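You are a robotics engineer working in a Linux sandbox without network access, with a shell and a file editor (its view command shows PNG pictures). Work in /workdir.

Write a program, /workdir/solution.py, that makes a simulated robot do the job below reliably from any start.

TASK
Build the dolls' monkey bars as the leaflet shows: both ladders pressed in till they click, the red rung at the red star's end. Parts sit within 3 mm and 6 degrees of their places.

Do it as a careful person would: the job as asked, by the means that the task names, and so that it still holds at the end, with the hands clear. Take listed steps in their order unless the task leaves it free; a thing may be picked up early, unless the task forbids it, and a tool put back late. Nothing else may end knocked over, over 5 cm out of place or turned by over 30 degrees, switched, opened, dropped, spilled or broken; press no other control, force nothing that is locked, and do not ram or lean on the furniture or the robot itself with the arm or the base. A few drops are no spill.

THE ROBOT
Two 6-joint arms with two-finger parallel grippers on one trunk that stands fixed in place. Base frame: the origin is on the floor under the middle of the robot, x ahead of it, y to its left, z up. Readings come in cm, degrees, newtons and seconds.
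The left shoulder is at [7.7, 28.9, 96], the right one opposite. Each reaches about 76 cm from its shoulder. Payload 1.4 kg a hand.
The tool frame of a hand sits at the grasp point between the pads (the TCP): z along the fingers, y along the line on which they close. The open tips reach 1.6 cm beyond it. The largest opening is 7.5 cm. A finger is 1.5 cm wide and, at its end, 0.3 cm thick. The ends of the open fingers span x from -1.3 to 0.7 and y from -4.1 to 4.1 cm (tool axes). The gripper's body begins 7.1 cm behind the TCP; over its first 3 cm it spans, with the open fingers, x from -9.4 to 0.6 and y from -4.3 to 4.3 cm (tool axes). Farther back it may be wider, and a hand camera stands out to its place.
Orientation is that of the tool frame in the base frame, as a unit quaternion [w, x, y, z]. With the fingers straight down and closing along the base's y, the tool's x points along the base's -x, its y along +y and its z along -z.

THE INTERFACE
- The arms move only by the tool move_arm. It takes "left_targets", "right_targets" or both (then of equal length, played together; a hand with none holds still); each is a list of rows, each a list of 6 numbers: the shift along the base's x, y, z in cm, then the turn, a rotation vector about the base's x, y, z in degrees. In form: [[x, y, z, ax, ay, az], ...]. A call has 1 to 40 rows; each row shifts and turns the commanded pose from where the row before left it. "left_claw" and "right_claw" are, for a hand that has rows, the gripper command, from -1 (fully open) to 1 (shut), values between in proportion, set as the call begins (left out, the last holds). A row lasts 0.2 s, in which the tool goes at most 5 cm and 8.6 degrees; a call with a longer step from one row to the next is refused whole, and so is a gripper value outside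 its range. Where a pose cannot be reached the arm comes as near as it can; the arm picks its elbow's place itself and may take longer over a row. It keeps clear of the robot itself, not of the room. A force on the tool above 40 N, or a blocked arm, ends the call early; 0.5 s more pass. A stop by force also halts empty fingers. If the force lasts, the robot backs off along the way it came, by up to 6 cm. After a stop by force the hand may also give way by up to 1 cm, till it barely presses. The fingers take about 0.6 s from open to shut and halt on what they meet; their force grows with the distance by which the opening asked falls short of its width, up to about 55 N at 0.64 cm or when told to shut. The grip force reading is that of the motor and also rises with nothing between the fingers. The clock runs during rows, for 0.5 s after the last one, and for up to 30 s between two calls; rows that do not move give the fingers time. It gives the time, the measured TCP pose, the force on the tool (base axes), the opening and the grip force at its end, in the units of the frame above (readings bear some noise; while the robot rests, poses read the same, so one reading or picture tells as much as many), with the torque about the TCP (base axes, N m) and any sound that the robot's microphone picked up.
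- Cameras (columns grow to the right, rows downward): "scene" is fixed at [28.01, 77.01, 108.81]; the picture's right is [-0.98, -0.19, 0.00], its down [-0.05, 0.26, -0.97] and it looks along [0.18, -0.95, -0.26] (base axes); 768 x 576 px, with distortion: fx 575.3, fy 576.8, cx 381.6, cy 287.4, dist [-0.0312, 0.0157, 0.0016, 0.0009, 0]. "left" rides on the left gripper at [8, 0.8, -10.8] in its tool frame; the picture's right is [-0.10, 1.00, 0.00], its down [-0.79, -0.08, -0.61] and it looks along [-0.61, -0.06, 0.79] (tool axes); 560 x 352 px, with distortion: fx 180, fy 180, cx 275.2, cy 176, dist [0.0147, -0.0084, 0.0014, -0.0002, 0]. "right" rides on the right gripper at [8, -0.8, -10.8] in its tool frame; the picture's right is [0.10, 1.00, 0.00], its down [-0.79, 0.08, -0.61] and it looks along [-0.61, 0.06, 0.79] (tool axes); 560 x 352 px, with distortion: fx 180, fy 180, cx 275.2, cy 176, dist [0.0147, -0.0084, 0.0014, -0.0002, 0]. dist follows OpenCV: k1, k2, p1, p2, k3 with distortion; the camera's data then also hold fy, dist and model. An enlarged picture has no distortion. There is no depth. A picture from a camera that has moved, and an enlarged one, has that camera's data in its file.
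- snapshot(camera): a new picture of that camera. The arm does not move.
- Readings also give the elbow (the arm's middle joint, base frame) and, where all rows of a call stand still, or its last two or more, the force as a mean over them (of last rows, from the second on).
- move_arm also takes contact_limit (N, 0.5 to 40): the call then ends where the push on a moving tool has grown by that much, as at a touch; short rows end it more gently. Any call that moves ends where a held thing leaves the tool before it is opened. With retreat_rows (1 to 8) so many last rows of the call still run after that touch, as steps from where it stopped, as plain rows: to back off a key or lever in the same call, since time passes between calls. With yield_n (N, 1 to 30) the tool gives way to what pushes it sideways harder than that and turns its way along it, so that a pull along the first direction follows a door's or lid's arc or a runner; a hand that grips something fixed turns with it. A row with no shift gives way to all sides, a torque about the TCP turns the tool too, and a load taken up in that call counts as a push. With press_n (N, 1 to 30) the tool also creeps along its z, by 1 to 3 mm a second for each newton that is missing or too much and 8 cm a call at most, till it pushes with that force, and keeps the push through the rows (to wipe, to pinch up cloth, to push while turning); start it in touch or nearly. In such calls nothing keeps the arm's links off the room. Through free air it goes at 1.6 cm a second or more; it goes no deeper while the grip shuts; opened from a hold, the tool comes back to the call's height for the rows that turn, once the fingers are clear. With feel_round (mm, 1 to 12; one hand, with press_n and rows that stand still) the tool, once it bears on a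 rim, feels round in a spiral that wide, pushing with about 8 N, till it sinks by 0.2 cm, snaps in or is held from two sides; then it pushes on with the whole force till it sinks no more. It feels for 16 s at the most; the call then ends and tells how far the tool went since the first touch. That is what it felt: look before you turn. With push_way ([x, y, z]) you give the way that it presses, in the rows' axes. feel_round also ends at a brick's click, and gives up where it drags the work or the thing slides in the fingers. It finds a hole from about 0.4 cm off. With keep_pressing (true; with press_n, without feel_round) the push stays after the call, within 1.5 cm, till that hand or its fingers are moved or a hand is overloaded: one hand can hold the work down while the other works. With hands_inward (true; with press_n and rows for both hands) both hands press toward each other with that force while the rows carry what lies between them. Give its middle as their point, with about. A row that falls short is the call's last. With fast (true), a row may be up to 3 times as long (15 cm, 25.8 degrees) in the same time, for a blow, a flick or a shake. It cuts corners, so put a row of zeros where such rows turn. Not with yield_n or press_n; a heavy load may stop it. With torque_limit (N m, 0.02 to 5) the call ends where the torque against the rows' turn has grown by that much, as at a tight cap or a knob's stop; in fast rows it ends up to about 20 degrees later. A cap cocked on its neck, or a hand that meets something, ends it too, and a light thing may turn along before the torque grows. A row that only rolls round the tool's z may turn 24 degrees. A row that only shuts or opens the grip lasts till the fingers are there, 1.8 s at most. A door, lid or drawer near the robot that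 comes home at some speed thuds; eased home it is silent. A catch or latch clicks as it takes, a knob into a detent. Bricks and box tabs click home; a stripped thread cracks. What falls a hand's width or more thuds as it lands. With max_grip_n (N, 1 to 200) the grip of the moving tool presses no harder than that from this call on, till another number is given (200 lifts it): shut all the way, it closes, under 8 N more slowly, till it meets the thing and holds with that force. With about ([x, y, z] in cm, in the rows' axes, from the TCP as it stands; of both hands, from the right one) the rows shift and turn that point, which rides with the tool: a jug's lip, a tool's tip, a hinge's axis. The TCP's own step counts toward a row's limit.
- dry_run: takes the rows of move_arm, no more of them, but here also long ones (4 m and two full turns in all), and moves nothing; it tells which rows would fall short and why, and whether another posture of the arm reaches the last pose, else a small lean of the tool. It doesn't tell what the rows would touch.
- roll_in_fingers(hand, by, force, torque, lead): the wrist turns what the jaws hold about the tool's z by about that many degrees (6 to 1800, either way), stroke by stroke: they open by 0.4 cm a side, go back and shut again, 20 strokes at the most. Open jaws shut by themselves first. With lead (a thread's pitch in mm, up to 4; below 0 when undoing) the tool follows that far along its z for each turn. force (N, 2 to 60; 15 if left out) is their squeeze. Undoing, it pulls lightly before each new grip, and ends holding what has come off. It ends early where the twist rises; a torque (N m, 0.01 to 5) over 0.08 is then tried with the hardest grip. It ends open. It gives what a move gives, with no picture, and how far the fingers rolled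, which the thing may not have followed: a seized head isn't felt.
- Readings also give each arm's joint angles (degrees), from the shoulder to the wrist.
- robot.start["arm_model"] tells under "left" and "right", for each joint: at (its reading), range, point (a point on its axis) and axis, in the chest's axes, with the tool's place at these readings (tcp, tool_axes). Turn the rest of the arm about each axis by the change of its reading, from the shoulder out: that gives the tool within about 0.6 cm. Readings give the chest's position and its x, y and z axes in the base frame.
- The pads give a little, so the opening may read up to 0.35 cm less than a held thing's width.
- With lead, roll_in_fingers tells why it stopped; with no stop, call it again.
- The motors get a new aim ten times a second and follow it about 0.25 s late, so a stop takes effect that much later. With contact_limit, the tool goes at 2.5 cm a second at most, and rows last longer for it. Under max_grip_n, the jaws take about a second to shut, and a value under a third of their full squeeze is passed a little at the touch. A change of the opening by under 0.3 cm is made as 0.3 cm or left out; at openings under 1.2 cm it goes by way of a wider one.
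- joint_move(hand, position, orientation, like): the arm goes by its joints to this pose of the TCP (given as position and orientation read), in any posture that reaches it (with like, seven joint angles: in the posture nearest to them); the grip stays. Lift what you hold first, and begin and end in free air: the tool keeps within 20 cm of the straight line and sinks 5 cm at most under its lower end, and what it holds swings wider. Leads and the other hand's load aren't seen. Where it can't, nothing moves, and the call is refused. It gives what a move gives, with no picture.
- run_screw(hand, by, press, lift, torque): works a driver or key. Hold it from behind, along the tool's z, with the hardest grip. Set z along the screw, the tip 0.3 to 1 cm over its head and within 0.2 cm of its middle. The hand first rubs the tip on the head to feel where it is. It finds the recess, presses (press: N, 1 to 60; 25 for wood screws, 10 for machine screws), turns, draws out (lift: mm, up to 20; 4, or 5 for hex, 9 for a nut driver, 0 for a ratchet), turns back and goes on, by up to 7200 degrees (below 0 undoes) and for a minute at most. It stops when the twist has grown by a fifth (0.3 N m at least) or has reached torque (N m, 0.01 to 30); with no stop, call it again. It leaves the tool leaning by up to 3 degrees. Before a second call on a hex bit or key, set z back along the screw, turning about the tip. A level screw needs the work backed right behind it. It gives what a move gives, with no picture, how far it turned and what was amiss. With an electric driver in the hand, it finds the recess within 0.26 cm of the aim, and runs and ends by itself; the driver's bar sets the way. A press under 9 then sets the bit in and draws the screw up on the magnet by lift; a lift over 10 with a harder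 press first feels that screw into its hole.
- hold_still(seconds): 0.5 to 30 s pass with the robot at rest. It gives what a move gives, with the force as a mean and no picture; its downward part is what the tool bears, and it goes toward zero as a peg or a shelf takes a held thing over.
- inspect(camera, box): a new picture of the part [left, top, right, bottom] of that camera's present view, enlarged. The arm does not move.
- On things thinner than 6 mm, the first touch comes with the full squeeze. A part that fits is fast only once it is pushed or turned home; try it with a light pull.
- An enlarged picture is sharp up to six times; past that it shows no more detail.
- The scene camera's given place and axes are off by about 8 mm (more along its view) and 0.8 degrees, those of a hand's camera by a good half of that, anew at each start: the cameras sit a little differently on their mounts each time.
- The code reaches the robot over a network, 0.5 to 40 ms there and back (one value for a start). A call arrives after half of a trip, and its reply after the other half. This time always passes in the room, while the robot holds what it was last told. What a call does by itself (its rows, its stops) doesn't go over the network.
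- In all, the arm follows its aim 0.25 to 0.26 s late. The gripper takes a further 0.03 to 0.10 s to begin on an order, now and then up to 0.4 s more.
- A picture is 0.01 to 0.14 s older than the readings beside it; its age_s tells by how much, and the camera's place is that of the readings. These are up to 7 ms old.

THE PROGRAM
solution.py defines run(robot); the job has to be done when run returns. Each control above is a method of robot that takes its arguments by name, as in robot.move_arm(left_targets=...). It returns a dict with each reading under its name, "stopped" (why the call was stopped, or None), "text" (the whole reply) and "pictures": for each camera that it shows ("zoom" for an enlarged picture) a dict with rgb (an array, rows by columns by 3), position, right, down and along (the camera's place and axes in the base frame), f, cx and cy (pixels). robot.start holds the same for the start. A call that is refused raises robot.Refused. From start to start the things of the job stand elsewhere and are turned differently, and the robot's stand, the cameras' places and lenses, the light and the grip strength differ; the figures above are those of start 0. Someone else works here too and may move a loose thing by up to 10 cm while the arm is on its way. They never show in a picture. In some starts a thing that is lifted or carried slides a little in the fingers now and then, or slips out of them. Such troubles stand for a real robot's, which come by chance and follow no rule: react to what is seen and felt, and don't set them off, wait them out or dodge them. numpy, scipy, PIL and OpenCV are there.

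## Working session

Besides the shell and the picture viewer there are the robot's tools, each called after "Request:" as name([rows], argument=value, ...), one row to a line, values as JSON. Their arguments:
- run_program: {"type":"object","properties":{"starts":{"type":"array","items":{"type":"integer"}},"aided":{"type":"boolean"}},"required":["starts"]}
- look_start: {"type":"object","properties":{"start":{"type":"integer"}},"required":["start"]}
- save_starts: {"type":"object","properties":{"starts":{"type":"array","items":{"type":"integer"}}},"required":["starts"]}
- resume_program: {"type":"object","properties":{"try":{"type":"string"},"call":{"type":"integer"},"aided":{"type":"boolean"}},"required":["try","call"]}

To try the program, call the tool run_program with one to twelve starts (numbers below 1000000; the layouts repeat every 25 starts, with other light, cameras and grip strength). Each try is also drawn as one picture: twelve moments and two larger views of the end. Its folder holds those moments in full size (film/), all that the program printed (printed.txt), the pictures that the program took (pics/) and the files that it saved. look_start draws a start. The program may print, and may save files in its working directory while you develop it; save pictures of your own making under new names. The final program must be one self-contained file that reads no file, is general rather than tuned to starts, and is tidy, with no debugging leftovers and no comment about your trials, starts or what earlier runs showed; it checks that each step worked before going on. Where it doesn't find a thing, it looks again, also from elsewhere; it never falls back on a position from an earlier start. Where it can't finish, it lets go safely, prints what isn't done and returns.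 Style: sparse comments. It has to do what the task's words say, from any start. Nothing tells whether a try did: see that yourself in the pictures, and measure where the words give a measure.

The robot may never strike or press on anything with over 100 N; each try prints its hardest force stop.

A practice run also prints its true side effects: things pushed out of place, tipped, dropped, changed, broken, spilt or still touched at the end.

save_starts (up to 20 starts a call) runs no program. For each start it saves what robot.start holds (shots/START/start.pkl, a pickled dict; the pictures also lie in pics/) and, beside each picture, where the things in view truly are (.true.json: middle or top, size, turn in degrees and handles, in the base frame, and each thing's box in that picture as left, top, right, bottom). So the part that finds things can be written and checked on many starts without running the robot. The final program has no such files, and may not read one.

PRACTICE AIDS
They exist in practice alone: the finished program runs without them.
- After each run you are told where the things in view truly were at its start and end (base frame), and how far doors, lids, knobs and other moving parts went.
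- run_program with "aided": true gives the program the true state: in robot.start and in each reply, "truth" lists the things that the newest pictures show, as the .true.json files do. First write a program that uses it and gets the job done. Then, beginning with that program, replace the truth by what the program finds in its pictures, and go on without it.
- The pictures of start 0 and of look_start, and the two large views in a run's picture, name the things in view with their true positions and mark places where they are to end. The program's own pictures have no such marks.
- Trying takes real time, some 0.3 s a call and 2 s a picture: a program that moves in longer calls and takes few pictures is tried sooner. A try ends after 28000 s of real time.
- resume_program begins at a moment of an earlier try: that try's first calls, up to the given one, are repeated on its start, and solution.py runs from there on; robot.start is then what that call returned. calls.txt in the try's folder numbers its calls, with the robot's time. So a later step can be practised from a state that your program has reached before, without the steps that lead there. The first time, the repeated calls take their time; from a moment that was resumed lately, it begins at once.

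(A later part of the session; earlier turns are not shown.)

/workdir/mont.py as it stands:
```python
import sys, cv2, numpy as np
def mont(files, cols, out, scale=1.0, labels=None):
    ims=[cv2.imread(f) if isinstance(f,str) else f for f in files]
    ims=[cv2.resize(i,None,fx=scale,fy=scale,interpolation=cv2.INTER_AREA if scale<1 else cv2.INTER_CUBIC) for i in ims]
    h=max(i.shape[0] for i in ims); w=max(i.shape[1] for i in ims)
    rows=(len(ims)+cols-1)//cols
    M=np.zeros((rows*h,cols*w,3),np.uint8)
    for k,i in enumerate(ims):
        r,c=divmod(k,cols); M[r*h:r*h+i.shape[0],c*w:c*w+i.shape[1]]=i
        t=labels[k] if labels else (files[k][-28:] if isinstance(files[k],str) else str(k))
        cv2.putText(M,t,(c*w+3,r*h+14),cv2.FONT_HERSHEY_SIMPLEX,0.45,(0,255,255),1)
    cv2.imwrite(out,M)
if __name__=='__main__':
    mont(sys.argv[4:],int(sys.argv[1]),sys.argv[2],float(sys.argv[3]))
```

```bash
cd /workdir; ls; wc -l src/*.py exp/dev.py solution.py; cat ctx.sh; ./ctx.sh 024_start10 | head -60; ./ctx.sh 024_start14 | head -60
```

```text
__pycache__
an2.py
cal1.py
cal2.py
cal3.py
cal4.py
cal5.py
cal6.py
cal7.py
cal8.py
cal_base.pkl
ctx.sh
dev.py
ed.py
exp
geo0.py
holdstats.py
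hues.py
ins.py
layouts.py
lib.py
mk.sh
mont.py
old_c_see.py
old_g_world.py
pics
rect.py
runs
shapes_dev.py
shots
show.py
solution.py
src
start0
t.py
t2.py
t21.py
t_plan.py
v
   152 src/a_kin.py
   185 src/b_shapes.py
   211 src/c_see.py
   245 src/d_arm.py
    75 src/e_plan.py
   170 src/f_find.py
   164 src/g_parts.py
   321 src/h_world.py
    79 src/i_choose.py
   313 src/j_job.py
    62 exp/dev.py
  1977 solution.py
  3954 total
#!/bin/bash
# context of setbacks in a run
grep -nE -B${2:-5} -A${3:-1} '^[a-z].*: ' runs/$1/log.txt | cut -c1-${4:-170}
72-   down 0.0 [ 0.01  0.01 -0.04  0.14 -0.15 -0.05] [0.5 0.7 1.9]
73-  20 aim rail s0.97/1266 d [-0.   -0.    0.    0.01  0.28 -0.02] off [-0.04 -0.05  0.03 -0.03 -0.05  0.08] cams 0.96/1338/0.1 0.96/1715/0.1
74-  21 check rail s0.97/621 d [-0.03 -0.05 -0.01 -0.03 -0.05  0.02 -0.03 -0.05  0.01] cams 0.98/576/0.2 0.96/744/0.1
75-== t264 c260 rail right cost 0.2 [ 1.7  -0.64  1.57] lean 40 w 2.6 spin 0 from [32.81 -7.84 74.88] 
76-  22 sight rail s0.04/15 d [0. 0. 0. 0. 0. 0.] cams 0.04/15/0.0
77:rail: the rail is no longer where it was
78-   try white [76.5  2.6 74.9] 0.3 -> [77.3   2.93 74.93] -2 90 1 0.64 29 0.48
173-   settle 0.9657802248714779
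174-   down 0.5 [ 0.02 -0.06  0.71  0.12 -0.07  0.16] [ 1.3  0.2 -0.3]
175-   down 0.0 [ 0.13 -0.02 -0.01 -0.07 -0.32  0.06] [ 0.9 -0.2  1.7]
176-  68 aim green rung s0.88/105 d [ 0.01  0.01 -0.02 -0.09 -0.   -0.11] off [0.14 0.02 0.01 0.14 0.03 0.05] cams 0.91/602/0.2 0.93/692/0.2
177-  69 check green rung s0.93/174 d [0.12 0.06 0.02 0.12 0.02 0.02 0.12 0.04 0.02] cams 0.92/908/0.2 0.93/758/0.2
178:blue rung: no way was found to bring it there
179-   try blue [ 56.43 -27.75  74.61] 0.8 -> [ 56.19 -27.35  75.83] -2 0 2 0.85 180 0.8
```

```bash
cd /workdir; cat src/j_job.py
```

```text
# ---------------------------------------------------------------- the job

FLEX, NEAR, LEAD_IN, SEATED, LOCKED = 0.08, 0.3, 0.35, 0.28, 0.05
PUSHES = (2, 3.5, 5.5, 8, 11, 14, 17, 20, 22.5, 25, 27)
FINGERTIPS = np.array([[0, -1, 1], [0, 1, 1]])
TRIES = 8


class Job:
    def __init__(self, robot):
        self.rig = Rig(robot)
        self.world = World(self.rig)
        self.setbacks = collections.Counter()

    def build(self):
        world = self.world
        while True:
            place = next((place for place in world.places if place.part is None), None)
            if self.setbacks[place] >= TRIES:
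                return
            try:
                if not world.places:
                    world.survey()
                elif place:
                    self.advance(place)
                elif self.inspect():
                    return
            except Setback as setback:
                print(f'{place.name if place else "looking"}: {setback}')
                self.setbacks[place] += 1
                self.back_off()

    def advance(self, place):
        """Makes the next transfer toward filling a place."""
        world, holding = self.world, [arm for arm in self.rig.arms if arm.load]
        if not holding and len(world.known()) < len(world.parts):
            world.find()
        transfer = self.go_on(holding[0], place) if holding else self.choose(place)
        if transfer is None:
            for part in world.loose(place.name) if not holding else ():
                world.lose(part)
            raise Setback('no way was found to bring it there')
        self.note(transfer)
        if not holding:
            self.pick(transfer)
        if transfer.place:
            self.mount(transfer)
        else:
            self.setbacks[place] += 0.5
            self.set_down(transfer)

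    def go_on(self, arm, place):
        """A transfer for a part that is still in the hand: every other time it is set down to be taken anew."""
        world, part, grasp = self.world, arm.load, copy.copy(arm.grasp)
        world.look(arm, part, [apply(arm.T @ arm.hold, part.shape.corners)])
        grasp.T, part.T = inv(arm.hold), arm.T @ arm.hold
        ways, own = [(0, arm, grasp)], next(step for step in world.places if step.name == part.name and not step.part)
        direct = deliver(part, ways, place.pose(), world.obstacles([part]), place) if own is place else None
        if direct and (int(self.setbacks[place]) % 2 or place.entered_by(part)):
            return direct
        detours = (stopover(world, part, ways, own, drop=drop) for drop in ((0,) if direct else (0, 1.5, 3)))
        return next(filter(None, detours), direct)

    def choose(self, place):
        """The next transfer, or None. A rail behind the base is fetched before the build shuts it in."""
        world = self.world
        for rail in world.loose('rail') if self.setbacks[place] < 3 else ():
            if rail.T[0, 3] > world.base.T[0, 3]:
                ahead = [(step.pose(), LADDER.bounds) for step in world.places[:2] if not step.part]
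                transfer = plan(world, rail, place if place.name == 'rail' else world.places[2], ahead)
                if transfer and transfer.place in (None, place):
                    return transfer
        return cheapest(plan(world, part, place) for part in world.loose(place.name))

    def sight(self, arm, part, grasp, again):
        """Looks at a loose part; returns the tool pose that takes it."""
        expected = part.T
        found = self.world.look(arm, part, [apply(part.T, part.shape.corners)], again=again)
        self.log('sight', arm, part, gap(expected, part.T))
        if not found or np.abs(part.misfit(expected)).max() > 1.5:
            self.world.lose(part)
            raise Setback(f'the {part.name} is no longer where it was')
        return arm.drift @ part.T @ grasp.T

    def approach(self, arm, part, grasp):
        """Looks at a part from a distance and aslant, then brings the open fingers before it."""
        world, tool, room = self.world, part.T @ grasp.T, self.world.room(arm)
        pivot = pose(part.middle())
        outposts = [arm.posture(pivot @ turn(z=by) @ inv(pivot) @ grasp.clear(tool, 7)) for by in part.slants]
        outpost = next((q for q in outposts if q is not None and room(q) > 0.5), None)
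        if outpost is not None:
            world.move(arm, outpost)
            tool = self.sight(arm, part, grasp, False)
        world.move(arm, arm.posture(grasp.clear(tool, HOVER)))
        arm.grasp = grasp
        arm.line(grasp.clear(self.sight(arm, part, grasp, outpost is not None)))

    def pick(self, transfer):
        world, (_, part, arm, grasp, _, _, place) = self.world, transfer
        arm.grip(grasp.opening)
        self.approach(arm, part, grasp)
        for _ in range(3):
            tool = self.sight(arm, part, grasp, True)
            arm.settle(grasp.clear(tool), FINGERTIPS, (0.08, 0.15, 1.0))
            lag = arm.lag.copy()
            arm.line(tool)
            print('   reach', apply(inv(tool) @ arm.T, FINGERTIPS.mean(0)) - EZ)
            if apply(inv(tool) @ arm.T, FINGERTIPS)[:, 2].min() > 0.5:
                break
            arm.lag = lag
            arm.line(grasp.clear(tool))
        else:
            raise Setback(f'the fingers did not get around the {part.name}')
        arm.settle(tool, FINGERTIPS, (0.12, 0.12, 1.5), 3)
        arm.grip(0)
        print('   closed', arm.opening, gap(tool, arm.T))
        if abs(arm.opening - grasp.width + 0.12) > 0.35:
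            raise Setback(f'the fingers missed the {part.name}')
        arm.load, arm.hold, start = part, inv(arm.T) @ tool @ inv(grasp.T), arm.T
        if place and place.entered_by(part):
            return
        for height in (1.2, LIFT):
            arm.line(raised(start, height))
        world.lifted(part)
        before = arm.hold
        found = world.look(arm, part, [apply(arm.T @ arm.hold, part.shape.corners)])
        self.log('lifted', arm, part, gap(before, arm.hold))
        if not found and arm.empty():
            raise Setback(f'the {part.name} did not come along')

    def aim(self, transfer):
        """Looks at the held part and its place with both cameras; returns the tool pose that seats it."""
        _, part, arm, _, _, twin, place = transfer
        goal, before = place.pose(), arm.hold
        whole = np.vstack([apply(T, part.shape.corners) for T in (goal, arm.T @ arm.hold)])
        found = self.world.look(arm, part, [apply(goal, points) for points in part.details] + [whole], True)
        self.log('aim', arm, part, gap(before, arm.hold), place)
        if not found:
            raise Setback(f'the held {part.name} was not seen')
        return arm.drift @ place.pose() @ twin @ inv(arm.hold)

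    def line_up(self, transfer, tool, bias):
        """Brings the held part to just above its place; returns the tool pose that seats it."""
        part, arm = transfer.part, transfer.arm
        for _ in range(5):
            above, keys = moved(tool, bias + part.entry * EZ), apply(arm.hold, part.keys)
            off = apply(arm.T, keys) - apply(above, keys)
            close = off[:, 2].max() < 1.6 and np.abs(off[:, :2]).max() < 0.7
            there = -0.2 < off[:, 2].min() and off[:, 2].max() < NEAR + 0.3 and np.abs(off[:, :2]).max() < 0.25
            if not there:
                arm.line(raised(above, NEAR if close else 1.0))
            if close:
                print('   settle', arm.settle(raised(above, NEAR), keys, (part.leeway, 0.15, 1.0)))
            if there:
                return tool
            tool = self.aim(transfer)
        raise Setback(f'the {part.name} could not be lined up')

    def lower(self, part, arm, tool):
        """Lowers the held part toward this tool pose till it is there or rests on something."""
        lag = arm.lag.copy()
        for height in np.linspace(part.entry, 0, round(part.entry / 0.6) + 1)[1:]:
            arm.line(raised(tool, height))
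            print('   down', round(height, 2), gap(tool, arm.T), arm.force)
            if arm.T[2, 3] - tool[2, 3] > max(height + 1.1, part.entry - 0.3):
                break
        arm.lag = lag

    def press(self, part, arm, tool, aside):
        """Pushes ever harder till the part is home. On the lead-in the push stays light and leans toward the middle."""
        point, force, on_rim = apply(arm.hold, part.keys.mean(0)), 0, aside.any()
        for harder in PUSHES:
            height = arm.T[2, 3] - tool[2, 3] + FLEX * force
            on_rim &= height > part.entry - 0.45
            if (self.rig.clicked if part.clicks else height < 0.2) or harder > part.force * (0.3 if on_rim else 1):
                break
            force = harder
            try:
                arm.push(tool, point, -force * (EZ + 0.6 * on_rim * unit(aside)))
            except Setback:
                break
            print('   push', force, gap(tool, arm.T), arm.force, self.rig.clicked)
        if force:
            arm.push(tool, point, np.zeros(3))

    def insert(self, transfer):
        """Brings the held part home, lifting it and aiming anew where it has caught on the rim."""
        _, part, arm, _, _, _, place = transfer
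        short = -part.short * unit((arm.T[:3, 3] - arm.kin.root[:3, 3]) * [1, 1, 0])
        tool, bias, self.rig.clicked = self.aim(transfer), np.zeros(3), False
        for attempt in range(6):
            aside = np.zeros(3)
            if not place.entered_by(part):
                tool = self.line_up(transfer, tool, short + bias)
                self.lower(part, arm, moved(tool, short + bias))
            if arm.T[2, 3] - tool[2, 3] > part.entry - 0.45:
                tool = self.aim(transfer)
                aside = part.misfit(place.pose())[:2].mean(0) * [1, 1, 0] * (not place.entered_by(part))
            if np.linalg.norm(aside) < LEAD_IN:
                self.press(part, arm, tool, aside)
            if part.clicks and self.rig.clicked:
                return
            tool = self.aim(transfer)
            height = part.misfit(place.pose())[:, 2].max()
            if (self.rig.clicked or attempt > 1 and height < LOCKED) if part.clicks else height < SEATED:
                return
            arm.line(raised(tool, part.entry + NEAR))
            tool, bias = self.aim(transfer), np.clip(bias - 0.6 * aside, -0.12, 0.12)
        raise Setback(f'the {part.name} would not go in')

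    def mount(self, transfer):
        world, (_, part, arm, grasp, _, twin, place) = self.world, transfer
        tool = place.pose() @ twin @ inv(arm.hold)
        if not place.entered_by(part):
            world.move(arm, arm.posture(raised(tool, part.entry + HOVER)))
        ends = np.vstack([apply(place.pose(), part.keys + [0, 0, part.entry + up]) for up in (0.2, 1.5)])
        world.watch(arm, ends, [arm.q, arm.posture(tool), arm.posture(grasp.clear(tool, HOVER))])
        self.insert(transfer)
        if part.clicks:
            part.T = part.matched(place.pose())
            place.take(part)
        self.release(arm)
        if not part.clicks and not self.check(arm, part, place):
            raise Setback(f'the {part.name} does not sit in its place')

    def release(self, arm):
        grasp, tool, arm.load = arm.grasp, arm.T, None
        arm.grip(grasp.opening)
        arm.line(grasp.clear(tool))
        arm.line(grasp.clear(tool, HOVER))
        arm.grasp = None

    def check(self, arm, part, place):
        """Looks whether a part sits in a place, and notes it."""
        found = self.world.look(arm, part, [apply(part.T, part.shape.corners)], True)
        self.log('check', arm, part, part.misfit(place.pose()).ravel(), place)
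        seated = found and np.linalg.norm(part.misfit(place.pose()), axis=1).max() < SEATED
        part.place = place.part = None
        if seated:
            place.take(part)
        if not found:
            self.world.lose(part)
        return seated

    def set_down(self, transfer):
        world, (_, part, arm, _, goal, twin, _) = self.world, transfer
        world.move(arm, arm.posture(raised(goal @ twin @ inv(arm.hold), LIFT)))
        world.look(arm, part, [apply(arm.T @ arm.hold, part.shape.corners)])
        tool = goal @ twin @ inv(arm.hold)
        arm.line(raised(tool, 0.6))
        arm.settle(raised(tool, 0.6), apply(arm.hold, part.keys), (0.4, 0.15, 1.0), 3)
        arm.line(tool)
        part.T = arm.T @ arm.hold
        self.release(arm)
        if not world.look(arm, part, [apply(part.T, part.shape.corners)]) or part.T[2, 2] < 0.95:
            world.lose(part)
        self.log('set down', arm, part, [])

    def back_off(self):
        """After a setback: lifts what is still held, or takes an empty hand off the part."""
        for arm in self.rig.arms:
            try:
                if arm.load and arm.empty():
                    arm.load.T = arm.T @ arm.hold
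                    self.world.lifted(arm.load)
                    self.world.lose(arm.load)
                    arm.load = arm.grasp = None
                if arm.load:
                    arm.line(raised(arm.T, arm.load.entry + 1))
                elif arm.grasp:
                    self.release(arm)
            except Setback:
                arm.grasp = arm.grasp if arm.load else None

    def inspect(self):
        """Checks the finished build from both sides."""
        world, middle = self.world, apply(self.world.base.T, (0, 0, 11))
        for arm in self.rig.arms:
            world.move(arm, arm.posture(arm.looking(middle + (-19, 19 * arm.side, 17), middle)))
        if all([self.check(self.rig.arms[0], place.part, place) for place in world.places if place.supports]):
            return True
        raise Setback('a part has left its place')

    def let_go(self, arm):
        """Sets down what a hand still holds."""
        transfer = self.go_on(arm, None)
        if transfer:
            self.set_down(transfer)

    def finish(self):
        for arm in self.rig.arms:
            try:
                if arm.load:
                    self.let_go(arm)
                self.world.park(arm)
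            except Setback as setback:
                print(f'the {arm.hand} arm is not parked: {setback}')
        missing = [place.name for place in self.world.places if place.part is None]
        print('Not done: ' + ', '.join(missing or ['everything']) if missing or not self.world.places else 'Done.')

    def log(self, *what):
        pass

    def note(self, *what):
        pass


def run(robot):
    job = Job(robot)
    job.build()
    job.finish()
```

```bash
cd /workdir; cat src/h_world.py src/i_choose.py
```

```text
# ---------------------------------------------------------------- the table and what is on it

PARKED = (27, 36, 101)
SURVEY = (((27, 22, 100), -10, 0), ((36, 19, 100), -20, 25), ((39, 29, 100), 15, 25))
BASE_VIEWS = (((-24, 27, 26), -20), ((-16, 20, 31), 20), ((-23, 11, 29), 25), ((-25, 2, 27), -15), ((-31, 8, 24), 0))
LOOKOUTS = (((34, 16, 101), -15, 20), ((38, 29, 100), 10, 25), ((26, 18, 100), -20, 0), ((50, 17, 106), -15, 30))
LOW_VIEWS = (((-31, 12, 12), 0), ((-29, 2, 15), 15))
HUE_DRIFT = 15
LYING, SIGHTED = play((1, 1, 0.3), (1.5, 1.5, 6)), play((0.4, 0.4, 0.3), (1, 1, 0.5))
HOLDERS = {Ladder: [((-3.5, -6, 0), (3.5, 6, 1.8))],
           Rung: [((-3.75, -10.75, 0), (3.75, 10.75, 0.5))] + [((x - 0.4, -10, 0), (x + 0.4, 10, 2)) for x in (-PEG_X, PEG_X)]}


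def pinched(tool):
    """The play of a part between flat pads: it may slide, but turns only about the line on which they close."""
    axes = np.kron(np.eye(2), tool[:3, :3])
    return axes @ play(0.6, (0.3, 4, 0.3)) @ axes.T


def footing(T):
    return shift(*T[:2, 3], TABLE) @ turn(z=heading(T[:3, 0]))


class Holder:
    """The stand that the parts of one kind come in; it is known only by them. Seats are places along its y."""

    def __init__(self, kind):
        self.kind, self.T, self.seats = kind, None, {}

    def follow(self, parts):
        held = [part for part in parts if type(part) is self.kind and not part.place and part.T[2, 2] > 0.9
                and abs(part.T[2, 3] - part.rests[0][0][2, 3]) < 0.45]
        if held and (self.T is None or len(held) == len(self.seats)):
            middle = footing(pose(np.mean([part.T[:3, 3] for part in held], 0), held[0].T[:3, :3]))
            self.T = middle if self.T is None else (
                nearest([middle @ half for half in HALF_TURNS], self.T) @ shift(y=-np.mean(list(self.seats.values()))))
        self.seats = {part: apply(inv(self.T), part.T[:3, 3])[1] for part in held}

    def boxes(self):
        return [(self.T, box) for box in HOLDERS[self.kind] if self.T is not None]


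class World:
    def __init__(self, rig):
        self.rig, self.base, self.leaflet = rig, None, None
        self.holders, self.places, self.unsure, self.last_seen = [Holder(kind) for kind in HOLDERS], [], [], {}
        self.parts = ([Ladder('ladder', LADDER) for _ in range(2)] + [Rail('rail', RAIL) for _ in range(2)]
                      + [Rung(f'{colour} rung', rung_shape(colour if colour in HUES else 'warm')) for colour in RUNG_HUES])

    def known(self):
        return [part for part in self.parts if part.T is not None]

    def loose(self, name):
        return [part for part in self.known() if part.name == name and not part.place]

    def furniture(self):
        """The table, the robot's stand, and the leaflet, the other kit and the window around the base."""
        boxes = [((-50, -150, 0), (150, 150, TABLE)), ((-30, -45, 0), (17.5, 45, 87))]
        if self.leaflet is None:
            boxes += [((40, -150, 0), (150, 150, 91.5)), ((66, -150, 0), (150, 150, 104))]
        boxes = [(np.eye(4), box) for box in boxes]
        if self.base is not None:
            around = [((26, -90, -1), (60, 90, 90)), ((-13, 44, -1), (60, 90, 11)), ((-90, -90, -1), (60, -54, 9)),
                      ((-90, -90, -1), (60, -63, 90))]
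            boxes += [(pose(self.base.T[:3, 3]), box) for box in around]
            boxes += [(self.base.T, box) for box in BASE.boxes]
        if self.leaflet is not None:
            boxes.append(self.leaflet)
        return boxes

    def boxes(self, without=()):
        boxes = self.furniture() + [box for holder in self.holders for box in holder.boxes()]
        return boxes + self.unsure + [(part.T, part.shape.bounds) for part in self.known() if part not in without]

    def obstacles(self, without=(), more=()):
        return Obstacles(self.boxes(without) + list(more))

    def lose(self, part):
        """Forgets where a part is, and the others in its holder; the arms keep off where they may now be."""
        mates = next((holder.seats for holder in self.holders if part in holder.seats), ())
        for lost in [other for other in self.known() if other is part or other in mates]:
            if mates:
                self.unsure.append((footing(lost.T), ((-12, -12, 0), (12, 12, lost.shape.bounds[1, 2] + 2))))
            if lost.place:
                lost.place.part = None
            self.last_seen[lost], lost.T, lost.place = lost.T, None, None

    def lifted(self, part):
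        for holder in self.holders:
            holder.seats.pop(part, None)

    def room(self, arm):
        """A test of how much room a posture leaves this arm and its load."""
        obstacles, other = self.obstacles([arm.load]), self.rig.other(arm).laden()

        def room(q):
            balls = arm.laden(q)
            return min(obstacles.room(balls[5:]), room_between(balls, other))

        return room

    def move(self, arm, q, first=True):
        """Takes an arm to a posture; with the right of way, the other arm makes room if it has to."""
        other = self.rig.other(arm)
        if q is None:
            raise Setback('a pose is out of reach')
        path = route(arm, q, self.room(arm)) if room_between(arm.laden(q), other.laden()) > (3 if first else 0) else None
        if path is None and first:
            self.park(other)
            path = route(arm, q, self.room(arm))
        if path is None:
            raise Setback('no free way for the arm')
        arm.travel(path)

    def park(self, arm):
        self.move(arm, arm.posture(reaching(np.multiply(PARKED, (1, arm.side, 1)), 0, 10)), False)

    def glimpse(self, arm, T, shots, glimpses):
        """Takes a wide picture from this pose, and a close one of the base where it shows."""
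        q = arm.posture(T)
        if q is None or self.room(arm)(q) < 0:
            return
        self.move(arm, q)
        wide = arm.picture(arm.camera())
        shots.append((arm, arm.motors, wide))
        base = self.base and fit_base(wide, self.base.T)
        if not base or not base.seen(0.6, 60):
            base = spot_base(wide)
        if base:
            base = fit_base(arm.picture(wide.camera, apply(base.T, BASE.corners)), base.T)
        if base and base.seen(0.7, 200):
            glimpses.append((arm, arm.motors, inv(wide.camera.T) @ base.T))
            self.base = self.base or Body(BASE, shift(*base.T[:2, 3], BASE_TOP) @ turn(z=heading(base.T[:3, 0])))

    def circle_base(self, arm, eyes, shots, glimpses):
        for (x, y, z), roll in eyes if self.base else ():
            middle = self.base.T[:3, 3]
            self.glimpse(arm, arm.looking(middle + (x, y * arm.side, z), middle, roll * arm.side), shots, glimpses)

    def survey(self):
        """Finds the base, calibrates both arms against it, and finds the parts."""
        arms, shots, glimpses, mounts = self.rig.arms, [], [], {}
        for arm in sorted(arms, key=lambda arm: abs(arm.T[1, 3])):
            self.park(arm)
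        for arm in arms:
            for bearing in (0, -25, 20):
                self.move(arm, arm.posture(reaching((45, 28 * arm.side, 105), bearing * arm.side, 72)))
                mounts[arm] = fit_fingertips(arm)
                if mounts[arm] is not None:
                    break
            arm.grip(0.3)
            for (x, y, z), bearing, lean in SURVEY:
                self.glimpse(arm, reaching((x, y * arm.side, z), bearing * arm.side, lean), shots, glimpses)
            self.park(arm)
        for arm in arms:
            self.circle_base(arm, BASE_VIEWS, shots, glimpses)
            self.park(arm)
        if any(sum(owner is arm for owner, _, _ in glimpses) < 3 for arm in arms):
            raise Setback('the base was not found')
        self.base = Body(BASE, calibrate(arms, mounts, glimpses))
        for arm, motors, view in shots:
            view.camera = Body(None, arm.kin.forward(motors + arm.offsets) @ arm.mount, CAMERA_PLAY)
        self.find([view for _, _, view in shots])
        for arm in arms:
            self.circle_base(arm, LOW_VIEWS, shots, glimpses)
            self.park(arm)
        self.base = Body(BASE, calibrate(arms, mounts, glimpses))
        self.places = places_on(self.base)

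    def note_leaflet(self):
        """The leaflet stands behind the base and all that lies before it, and leaves room for what lies beside it."""
        x, y = self.base.T[:2, 3]
        corners = np.vstack([[x + 5.5, y, 0]] + [apply(part.T, part.shape.corners) for part in self.known()]) - (0, y, 0)
        before = np.abs(corners[:, 1] + 8) < 24
        front = max(corners[before, 0].max() + 1.5, self.leaflet[0][0, 3] if self.leaflet else 0)
        beside = corners[~before & (corners[:, 0] > front - 4), 1]
        low, high = max([-32, *beside[beside < 0] + 7]), min([16, *beside[beside > 0] - 7])
        self.leaflet = shift(front, y, TABLE) @ turn(y=20), ((0, low, 0), (10, high, 30))

    def close_views(self, points):
        """Enlarged pictures of these points by the cameras that have them in view."""
        return [arm.picture(arm.camera(), points, 2.5) for arm in self.rig.arms
                if visible(arm, arm.q, points, self.rig.other(arm).balls()).mean() > 0.7]

    def search(self, shape, rests, views, hint=None):
        """Tries the likeliest spots of the wide views in enlarged pictures; returns the shape's pose and those, or None."""
        others, best, proof = [self.base] + self.known(), None, None
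        taken = [other.middle() for other in self.known() if other.shape is shape]

        def fresh(T):
            return all(np.linalg.norm(apply(T, shape.middle) - p) > 2.2 for p in taken)

        def candidates():
            if hint is not None:
                yield from ((resting(hint, group), group) for group in rests if apart(resting(hint, group), hint)[1] < 30)
            spots = [sightings(shape, group[0], views, 8) for group in rests]
            for rank in range(8):
                yield from ((spot @ group[0], group) for group, found in zip(rests, spots) for spot in found[rank:rank + 1])

        for T, group in candidates():
            close = self.close_views(apply(T, shape.corners)) if fresh(T) else None
            if not close:
                continue
            eye = close[0].camera.T[:3, 3]
            body = max((try_place(shape, other, LYING, close, others) for other in attitudes(T, group, eye)), key=Body.merit)
            first = body.merit()
            if 0.2 < body.merit() < 0.88:
                body = hunt(body, on_table(group, eye), close, others)
            print('   try', shape.colour, T[:3, 3], round(first, 2), '->', body.T[:3, 3], round(heading(body.T[:3, 0])), round(angle(body.T[:3, 2], EZ)), len(close), round(body.share, 2), body.count, round(body.merit(), 2))
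            if fresh(body.T) and body.merit() > (best.merit() if best else 0.6):
                best, proof = body, close
            if best and best.merit() > 0.72:
                break
        return best and (best.T, proof)

    def find(self, views=()):
        """Looks for the lost parts from one pair of lookouts after another."""
        views, ladders = list(views), self.parts[:2]
        for (x, y, z), bearing, lean in LOOKOUTS:
            for arm in self.rig.arms:
                q = arm.posture(reaching((x, y * arm.side, z), bearing * arm.side, lean))
                if self.room(arm)(q) > 0:
                    self.move(arm, q)
            views += [arm.picture(arm.camera()) for arm in self.rig.arms]
            if all(ladder.T is None for ladder in ladders):
                pair = self.search(LADDER_PAIR, [Ladder.rests[0][:1]], views)
                for ladder, row in zip(ladders, LADDER_ROWS if pair else ()):
                    self.found(ladder, pair[0] @ shift(y=row), pair[1])
            for part in self.parts:
                sighted = part.T is None and self.search(part.shape, part.rests, views, self.last_seen.get(part))
                if sighted:
                    self.found(part, *sighted)
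            self.name_rungs()
            if len(self.known()) == len(self.parts):
                break
        self.unsure.clear()
        self.note_leaflet()
        for holder in self.holders:
            holder.follow(self.known())

    def found(self, part, T, views):
        part.T, part.hue = T, hue_of(T, views) if part.shape.colour == 'warm' else None

    def name_rungs(self):
        """Shares the names out among the warm rungs that are not built in, as their hues fit best."""
        rungs = [part for part in self.parts if part.shape.colour == 'warm' and not part.place]

        def misfits(names):
            return [0 if rung.T is None else hue_gap(rung.hue, RUNG_HUES[name.split()[0]]) for rung, name in zip(rungs, names)]

        best = min(itertools.permutations(rung.name for rung in rungs), key=lambda names: np.linalg.norm(misfits(names)))
        for rung, name, misfit in zip(rungs, best, misfits(best)):
            rung.name, rung.T = name, rung.T if abs(misfit) < HUE_DRIFT else None

    def look(self, arm, part, spots, both=False, again=False):
        """Fits a part and the build in new pictures of some spots; tells whether the part was seen."""
        cameras = {viewer: viewer.camera() for viewer in (arm, self.rig.other(arm))[:1 + both]}
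        views = [viewer.picture(camera, points) for viewer, camera in cameras.items() for points in spots
                 if visible(viewer, viewer.q, points, self.rig.other(viewer).balls()).mean() > 0.2]
        built = [other for other in self.known() if other.place and other is not part and both]
        for other in built:
            other.anchor, other.freedom = other.matched(other.place.pose()), play(0.06, 0.4) if other.clicks else play(0.12, 1)
        if part is arm.load:
            part.T = part.anchor = inv(arm.drift if both else np.eye(4)) @ arm.T @ arm.squared_hold()
            part.freedom, seeds = pinched(arm.T), in_air(part.shape.middle, part.turns)
        elif both:
            part.anchor, part.freedom, seeds = part.T, play(0.6, 4), in_air(part.shape.middle, part.turns)
        else:
            rests = min(part.rests, key=lambda group: np.dot(apart(resting(part.T, group), part.T), (10, 1)))
            part.anchor, seeds = resting(part.T, rests), on_table(rests, cameras[arm].T[:3, 3])
            part.freedom = SIGHTED if again else LYING
        bodies = [part] + built + [self.base] * both
        screens = [body for body in [self.base] + self.known() if body not in bodies]
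        before = {node: node.T for node in (*bodies, *cameras.values())}
        for viewer, camera in cameras.items():
            camera.T = inv(viewer.drift) @ camera.T if both else camera.T
        fit(bodies, views, (0.8, 0.4, 0.2, 0.1), screens)
        if any(camera.count and camera.share < 0.5 for camera in cameras.values()) and both:
            for node, T in before.items():
                node.T = T
            fit(bodies, views, (1.6, 1.0, 0.6, 0.3, 0.1), screens)
        if views and part.merit() < 0.74:
            best = hunt(part, seeds, views, bodies[1:] + screens)
            if best.merit() > part.merit() + 0.05 + 0.04 * apart(best.T, part.T)[0]:
                part.T, part.anchor = best.T, best.anchor
                fit(bodies, views, (0.4, 0.2, 0.1), screens)
        for body in bodies:
            body.T = body.T if body.seen(0.55) else before[body]
        for viewer, camera in cameras.items():
            viewer.drift = camera.anchor @ inv(camera.T) if camera.seen(0.5) else np.eye(4)
        if part is arm.load and part.seen(0.55):
            arm.hold = inv(arm.T) @ arm.drift @ part.T
        self.views = views
        if part.hue is not None and part is not arm.load and not both and part.seen(0.55):
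            print('   hue', round(part.hue), round(hue_of(part.T, views)))
            return abs(hue_gap(hue_of(part.T, views), part.hue)) < HUE_DRIFT
        return part.seen(0.55)

    def watch(self, worker, points, postures):
        """Brings the other hand's camera to where it sees these points from the side."""
        arm, target = self.rig.other(worker), points.mean(0)
        busy = np.vstack([worker.balls(q) for q in postures])
        room, side = self.room(arm), target - (worker.T @ worker.mount)[:3, 3]
        screens = [body for body in self.known() if body is not worker.load]

        def merit(q):
            if q is None or room(q) < 1 or room_between(arm.balls(q), busy) < 3.5:
                return -BARRED
            eye, shown = (arm.kin.forward(q) @ arm.mount)[:3, 3], visible(arm, q, points, busy)
            for body in screens:
                shown &= ~blocked(apply(inv(body.T), eye), apply(inv(body.T), points), body.shape.boxes)
            return 2 * shown.mean() + ramp(angle(target - eye, side), 0, 70) - np.linalg.norm(target - eye) / 50

        options = [arm.posture(arm.looking(target + rot([0, 0, around * arm.side]) @ rot([0, -up, 0]) @ EX * far, target))
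                   for around in (90, 105, 120, 140, 160) for up in (12, 24, 38) for far in (22, 29)]
        best = max(options, key=merit)
        path = route(arm, best, room) if merit(best) > max(merit(arm.q) + 0.2, -1) else None
        if path:
            arm.travel(path)


# ---------------------------------------------------------------- choosing a hand and a grasp

HOVER, LIFT, AWKWARD, BARRED = 2.5, 3.5, 3.5, 1e3
SPOTS = [shift(x, y) @ turn(z=yaw) for x in (33, 38, 43, 49, 55) for y in range(-24, 25, 6) for yaw in range(0, 180, 15)]
Transfer = collections.namedtuple('Transfer', 'cost part arm grasp goal twin place')


def strain(arm, poses, opening, obstacles):
    """How awkward these tool poses are for an arm; BARRED where one is out of reach or blocked."""
    postures = [arm.posture(T, 5) for T in poses]
    if any(q is None for q in postures):
        return BARRED
    room = min(obstacles.room(arm.balls(q, opening)[5:]) for q in postures)
    slack = min(arm.slack(q) for q in postures)
    return BARRED if room < 0 else 2 * ramp(room, 0.6, 0) ** 2 + 3 * ramp(slack, 35, 5) ** 2


def handling(arm, grasp, T, obstacles, rise=LIFT):
    """The strain of taking or leaving a part at pose T."""
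    tool = T @ grasp.T
    return strain(arm, (tool, grasp.clear(tool, HOVER), raised(tool, rise)), grasp.opening, obstacles)


def holds(arms, part, T):
    """All ways (cost, arm, grasp) to hold a part that lies at pose T."""
    itself = Obstacles([(np.eye(4), part.shape.bounds)])
    return [(grasp.cost, arm, grasp) for grasp in part.grasps(T) if itself.room(placed(grasp.T, PALM)) > 0 for arm in arms]


def pickups(ways, T, obstacles):
    ways = [(cost + handling(arm, grasp, T, obstacles), arm, grasp) for cost, arm, grasp in ways]
    return [way for way in ways if way[0] < BARRED]


def cheapest(transfers):
    return min((t for t in transfers if t and t.cost < BARRED), key=lambda t: t.cost, default=None)


def deliver(part, ways, goal, obstacles, place=None):
    """The cheapest transfer of a part, held in one of these ways, to a goal; or None."""
    best, rise = None, part.entry + HOVER if place else LIFT
    for cost, arm, grasp in sorted(ways, key=lambda way: way[0]):
        for twin in part.twins if best is None or cost < best.cost else ():
            total = cost + handling(arm, grasp, goal @ twin, obstacles, rise) + (1 - twin[2, 2]) * 8
            best = cheapest([best, Transfer(total, part, arm, grasp, goal, twin, place)])
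    return best


def stopover(world, part, ways, place, ahead=(), drop=0.0):
    """The cheapest transfer to a free spot of the table from which the part can go on to its place; or None."""
    now, then = world.obstacles([part]), world.obstacles([part], ahead)
    things, options = Obstacles(world.boxes([part])[1:] + list(ahead)), []
    for rank, (release, rest) in enumerate(part.stopovers() if ways else ()):
        onward = [deliver(part, [way], place.pose(), then, place) for way in holds(world.rig.arms, part, rest)]
        onward = sorted((t[:1] + t[2:4] for t in onward if t), key=lambda way: way[0])[:12]
        for spot in SPOTS:
            T = spot @ rest
            if things.room(placed(T, part.balls)) > 2:
                aside = np.linalg.norm(spot[:2, 3] - (38, 0)) / 50
                later = min([20 + 4 * rank + 10 * aside] + [way[0] for way in pickups(onward, T, then)])
                options.append((later + aside, raised(spot @ release, drop)))
    best = None
    for later, goal in sorted(options, key=lambda option: option[0]):
        if best and later + 0.5 > best.cost:
            break
        best = cheapest([best, deliver(part, [(cost + later, arm, grasp) for cost, arm, grasp in ways], goal, now)])
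    return best


def plan(world, part, place, ahead=()):
    """The next transfer that brings a part toward its place, with these boxes standing by then; or None."""
    ways, then = holds(world.rig.arms, part, part.T), world.obstacles([part], ahead)
    direct = deliver(part, pickups(ways, part.T, then), place.pose(), then, place)
    if direct and direct.cost < AWKWARD:
        return direct
    detour = stopover(world, part, pickups(ways, part.T, world.obstacles([part])), place, ahead)
    return cheapest([direct, detour and detour._replace(cost=detour.cost + AWKWARD / 2)])
```

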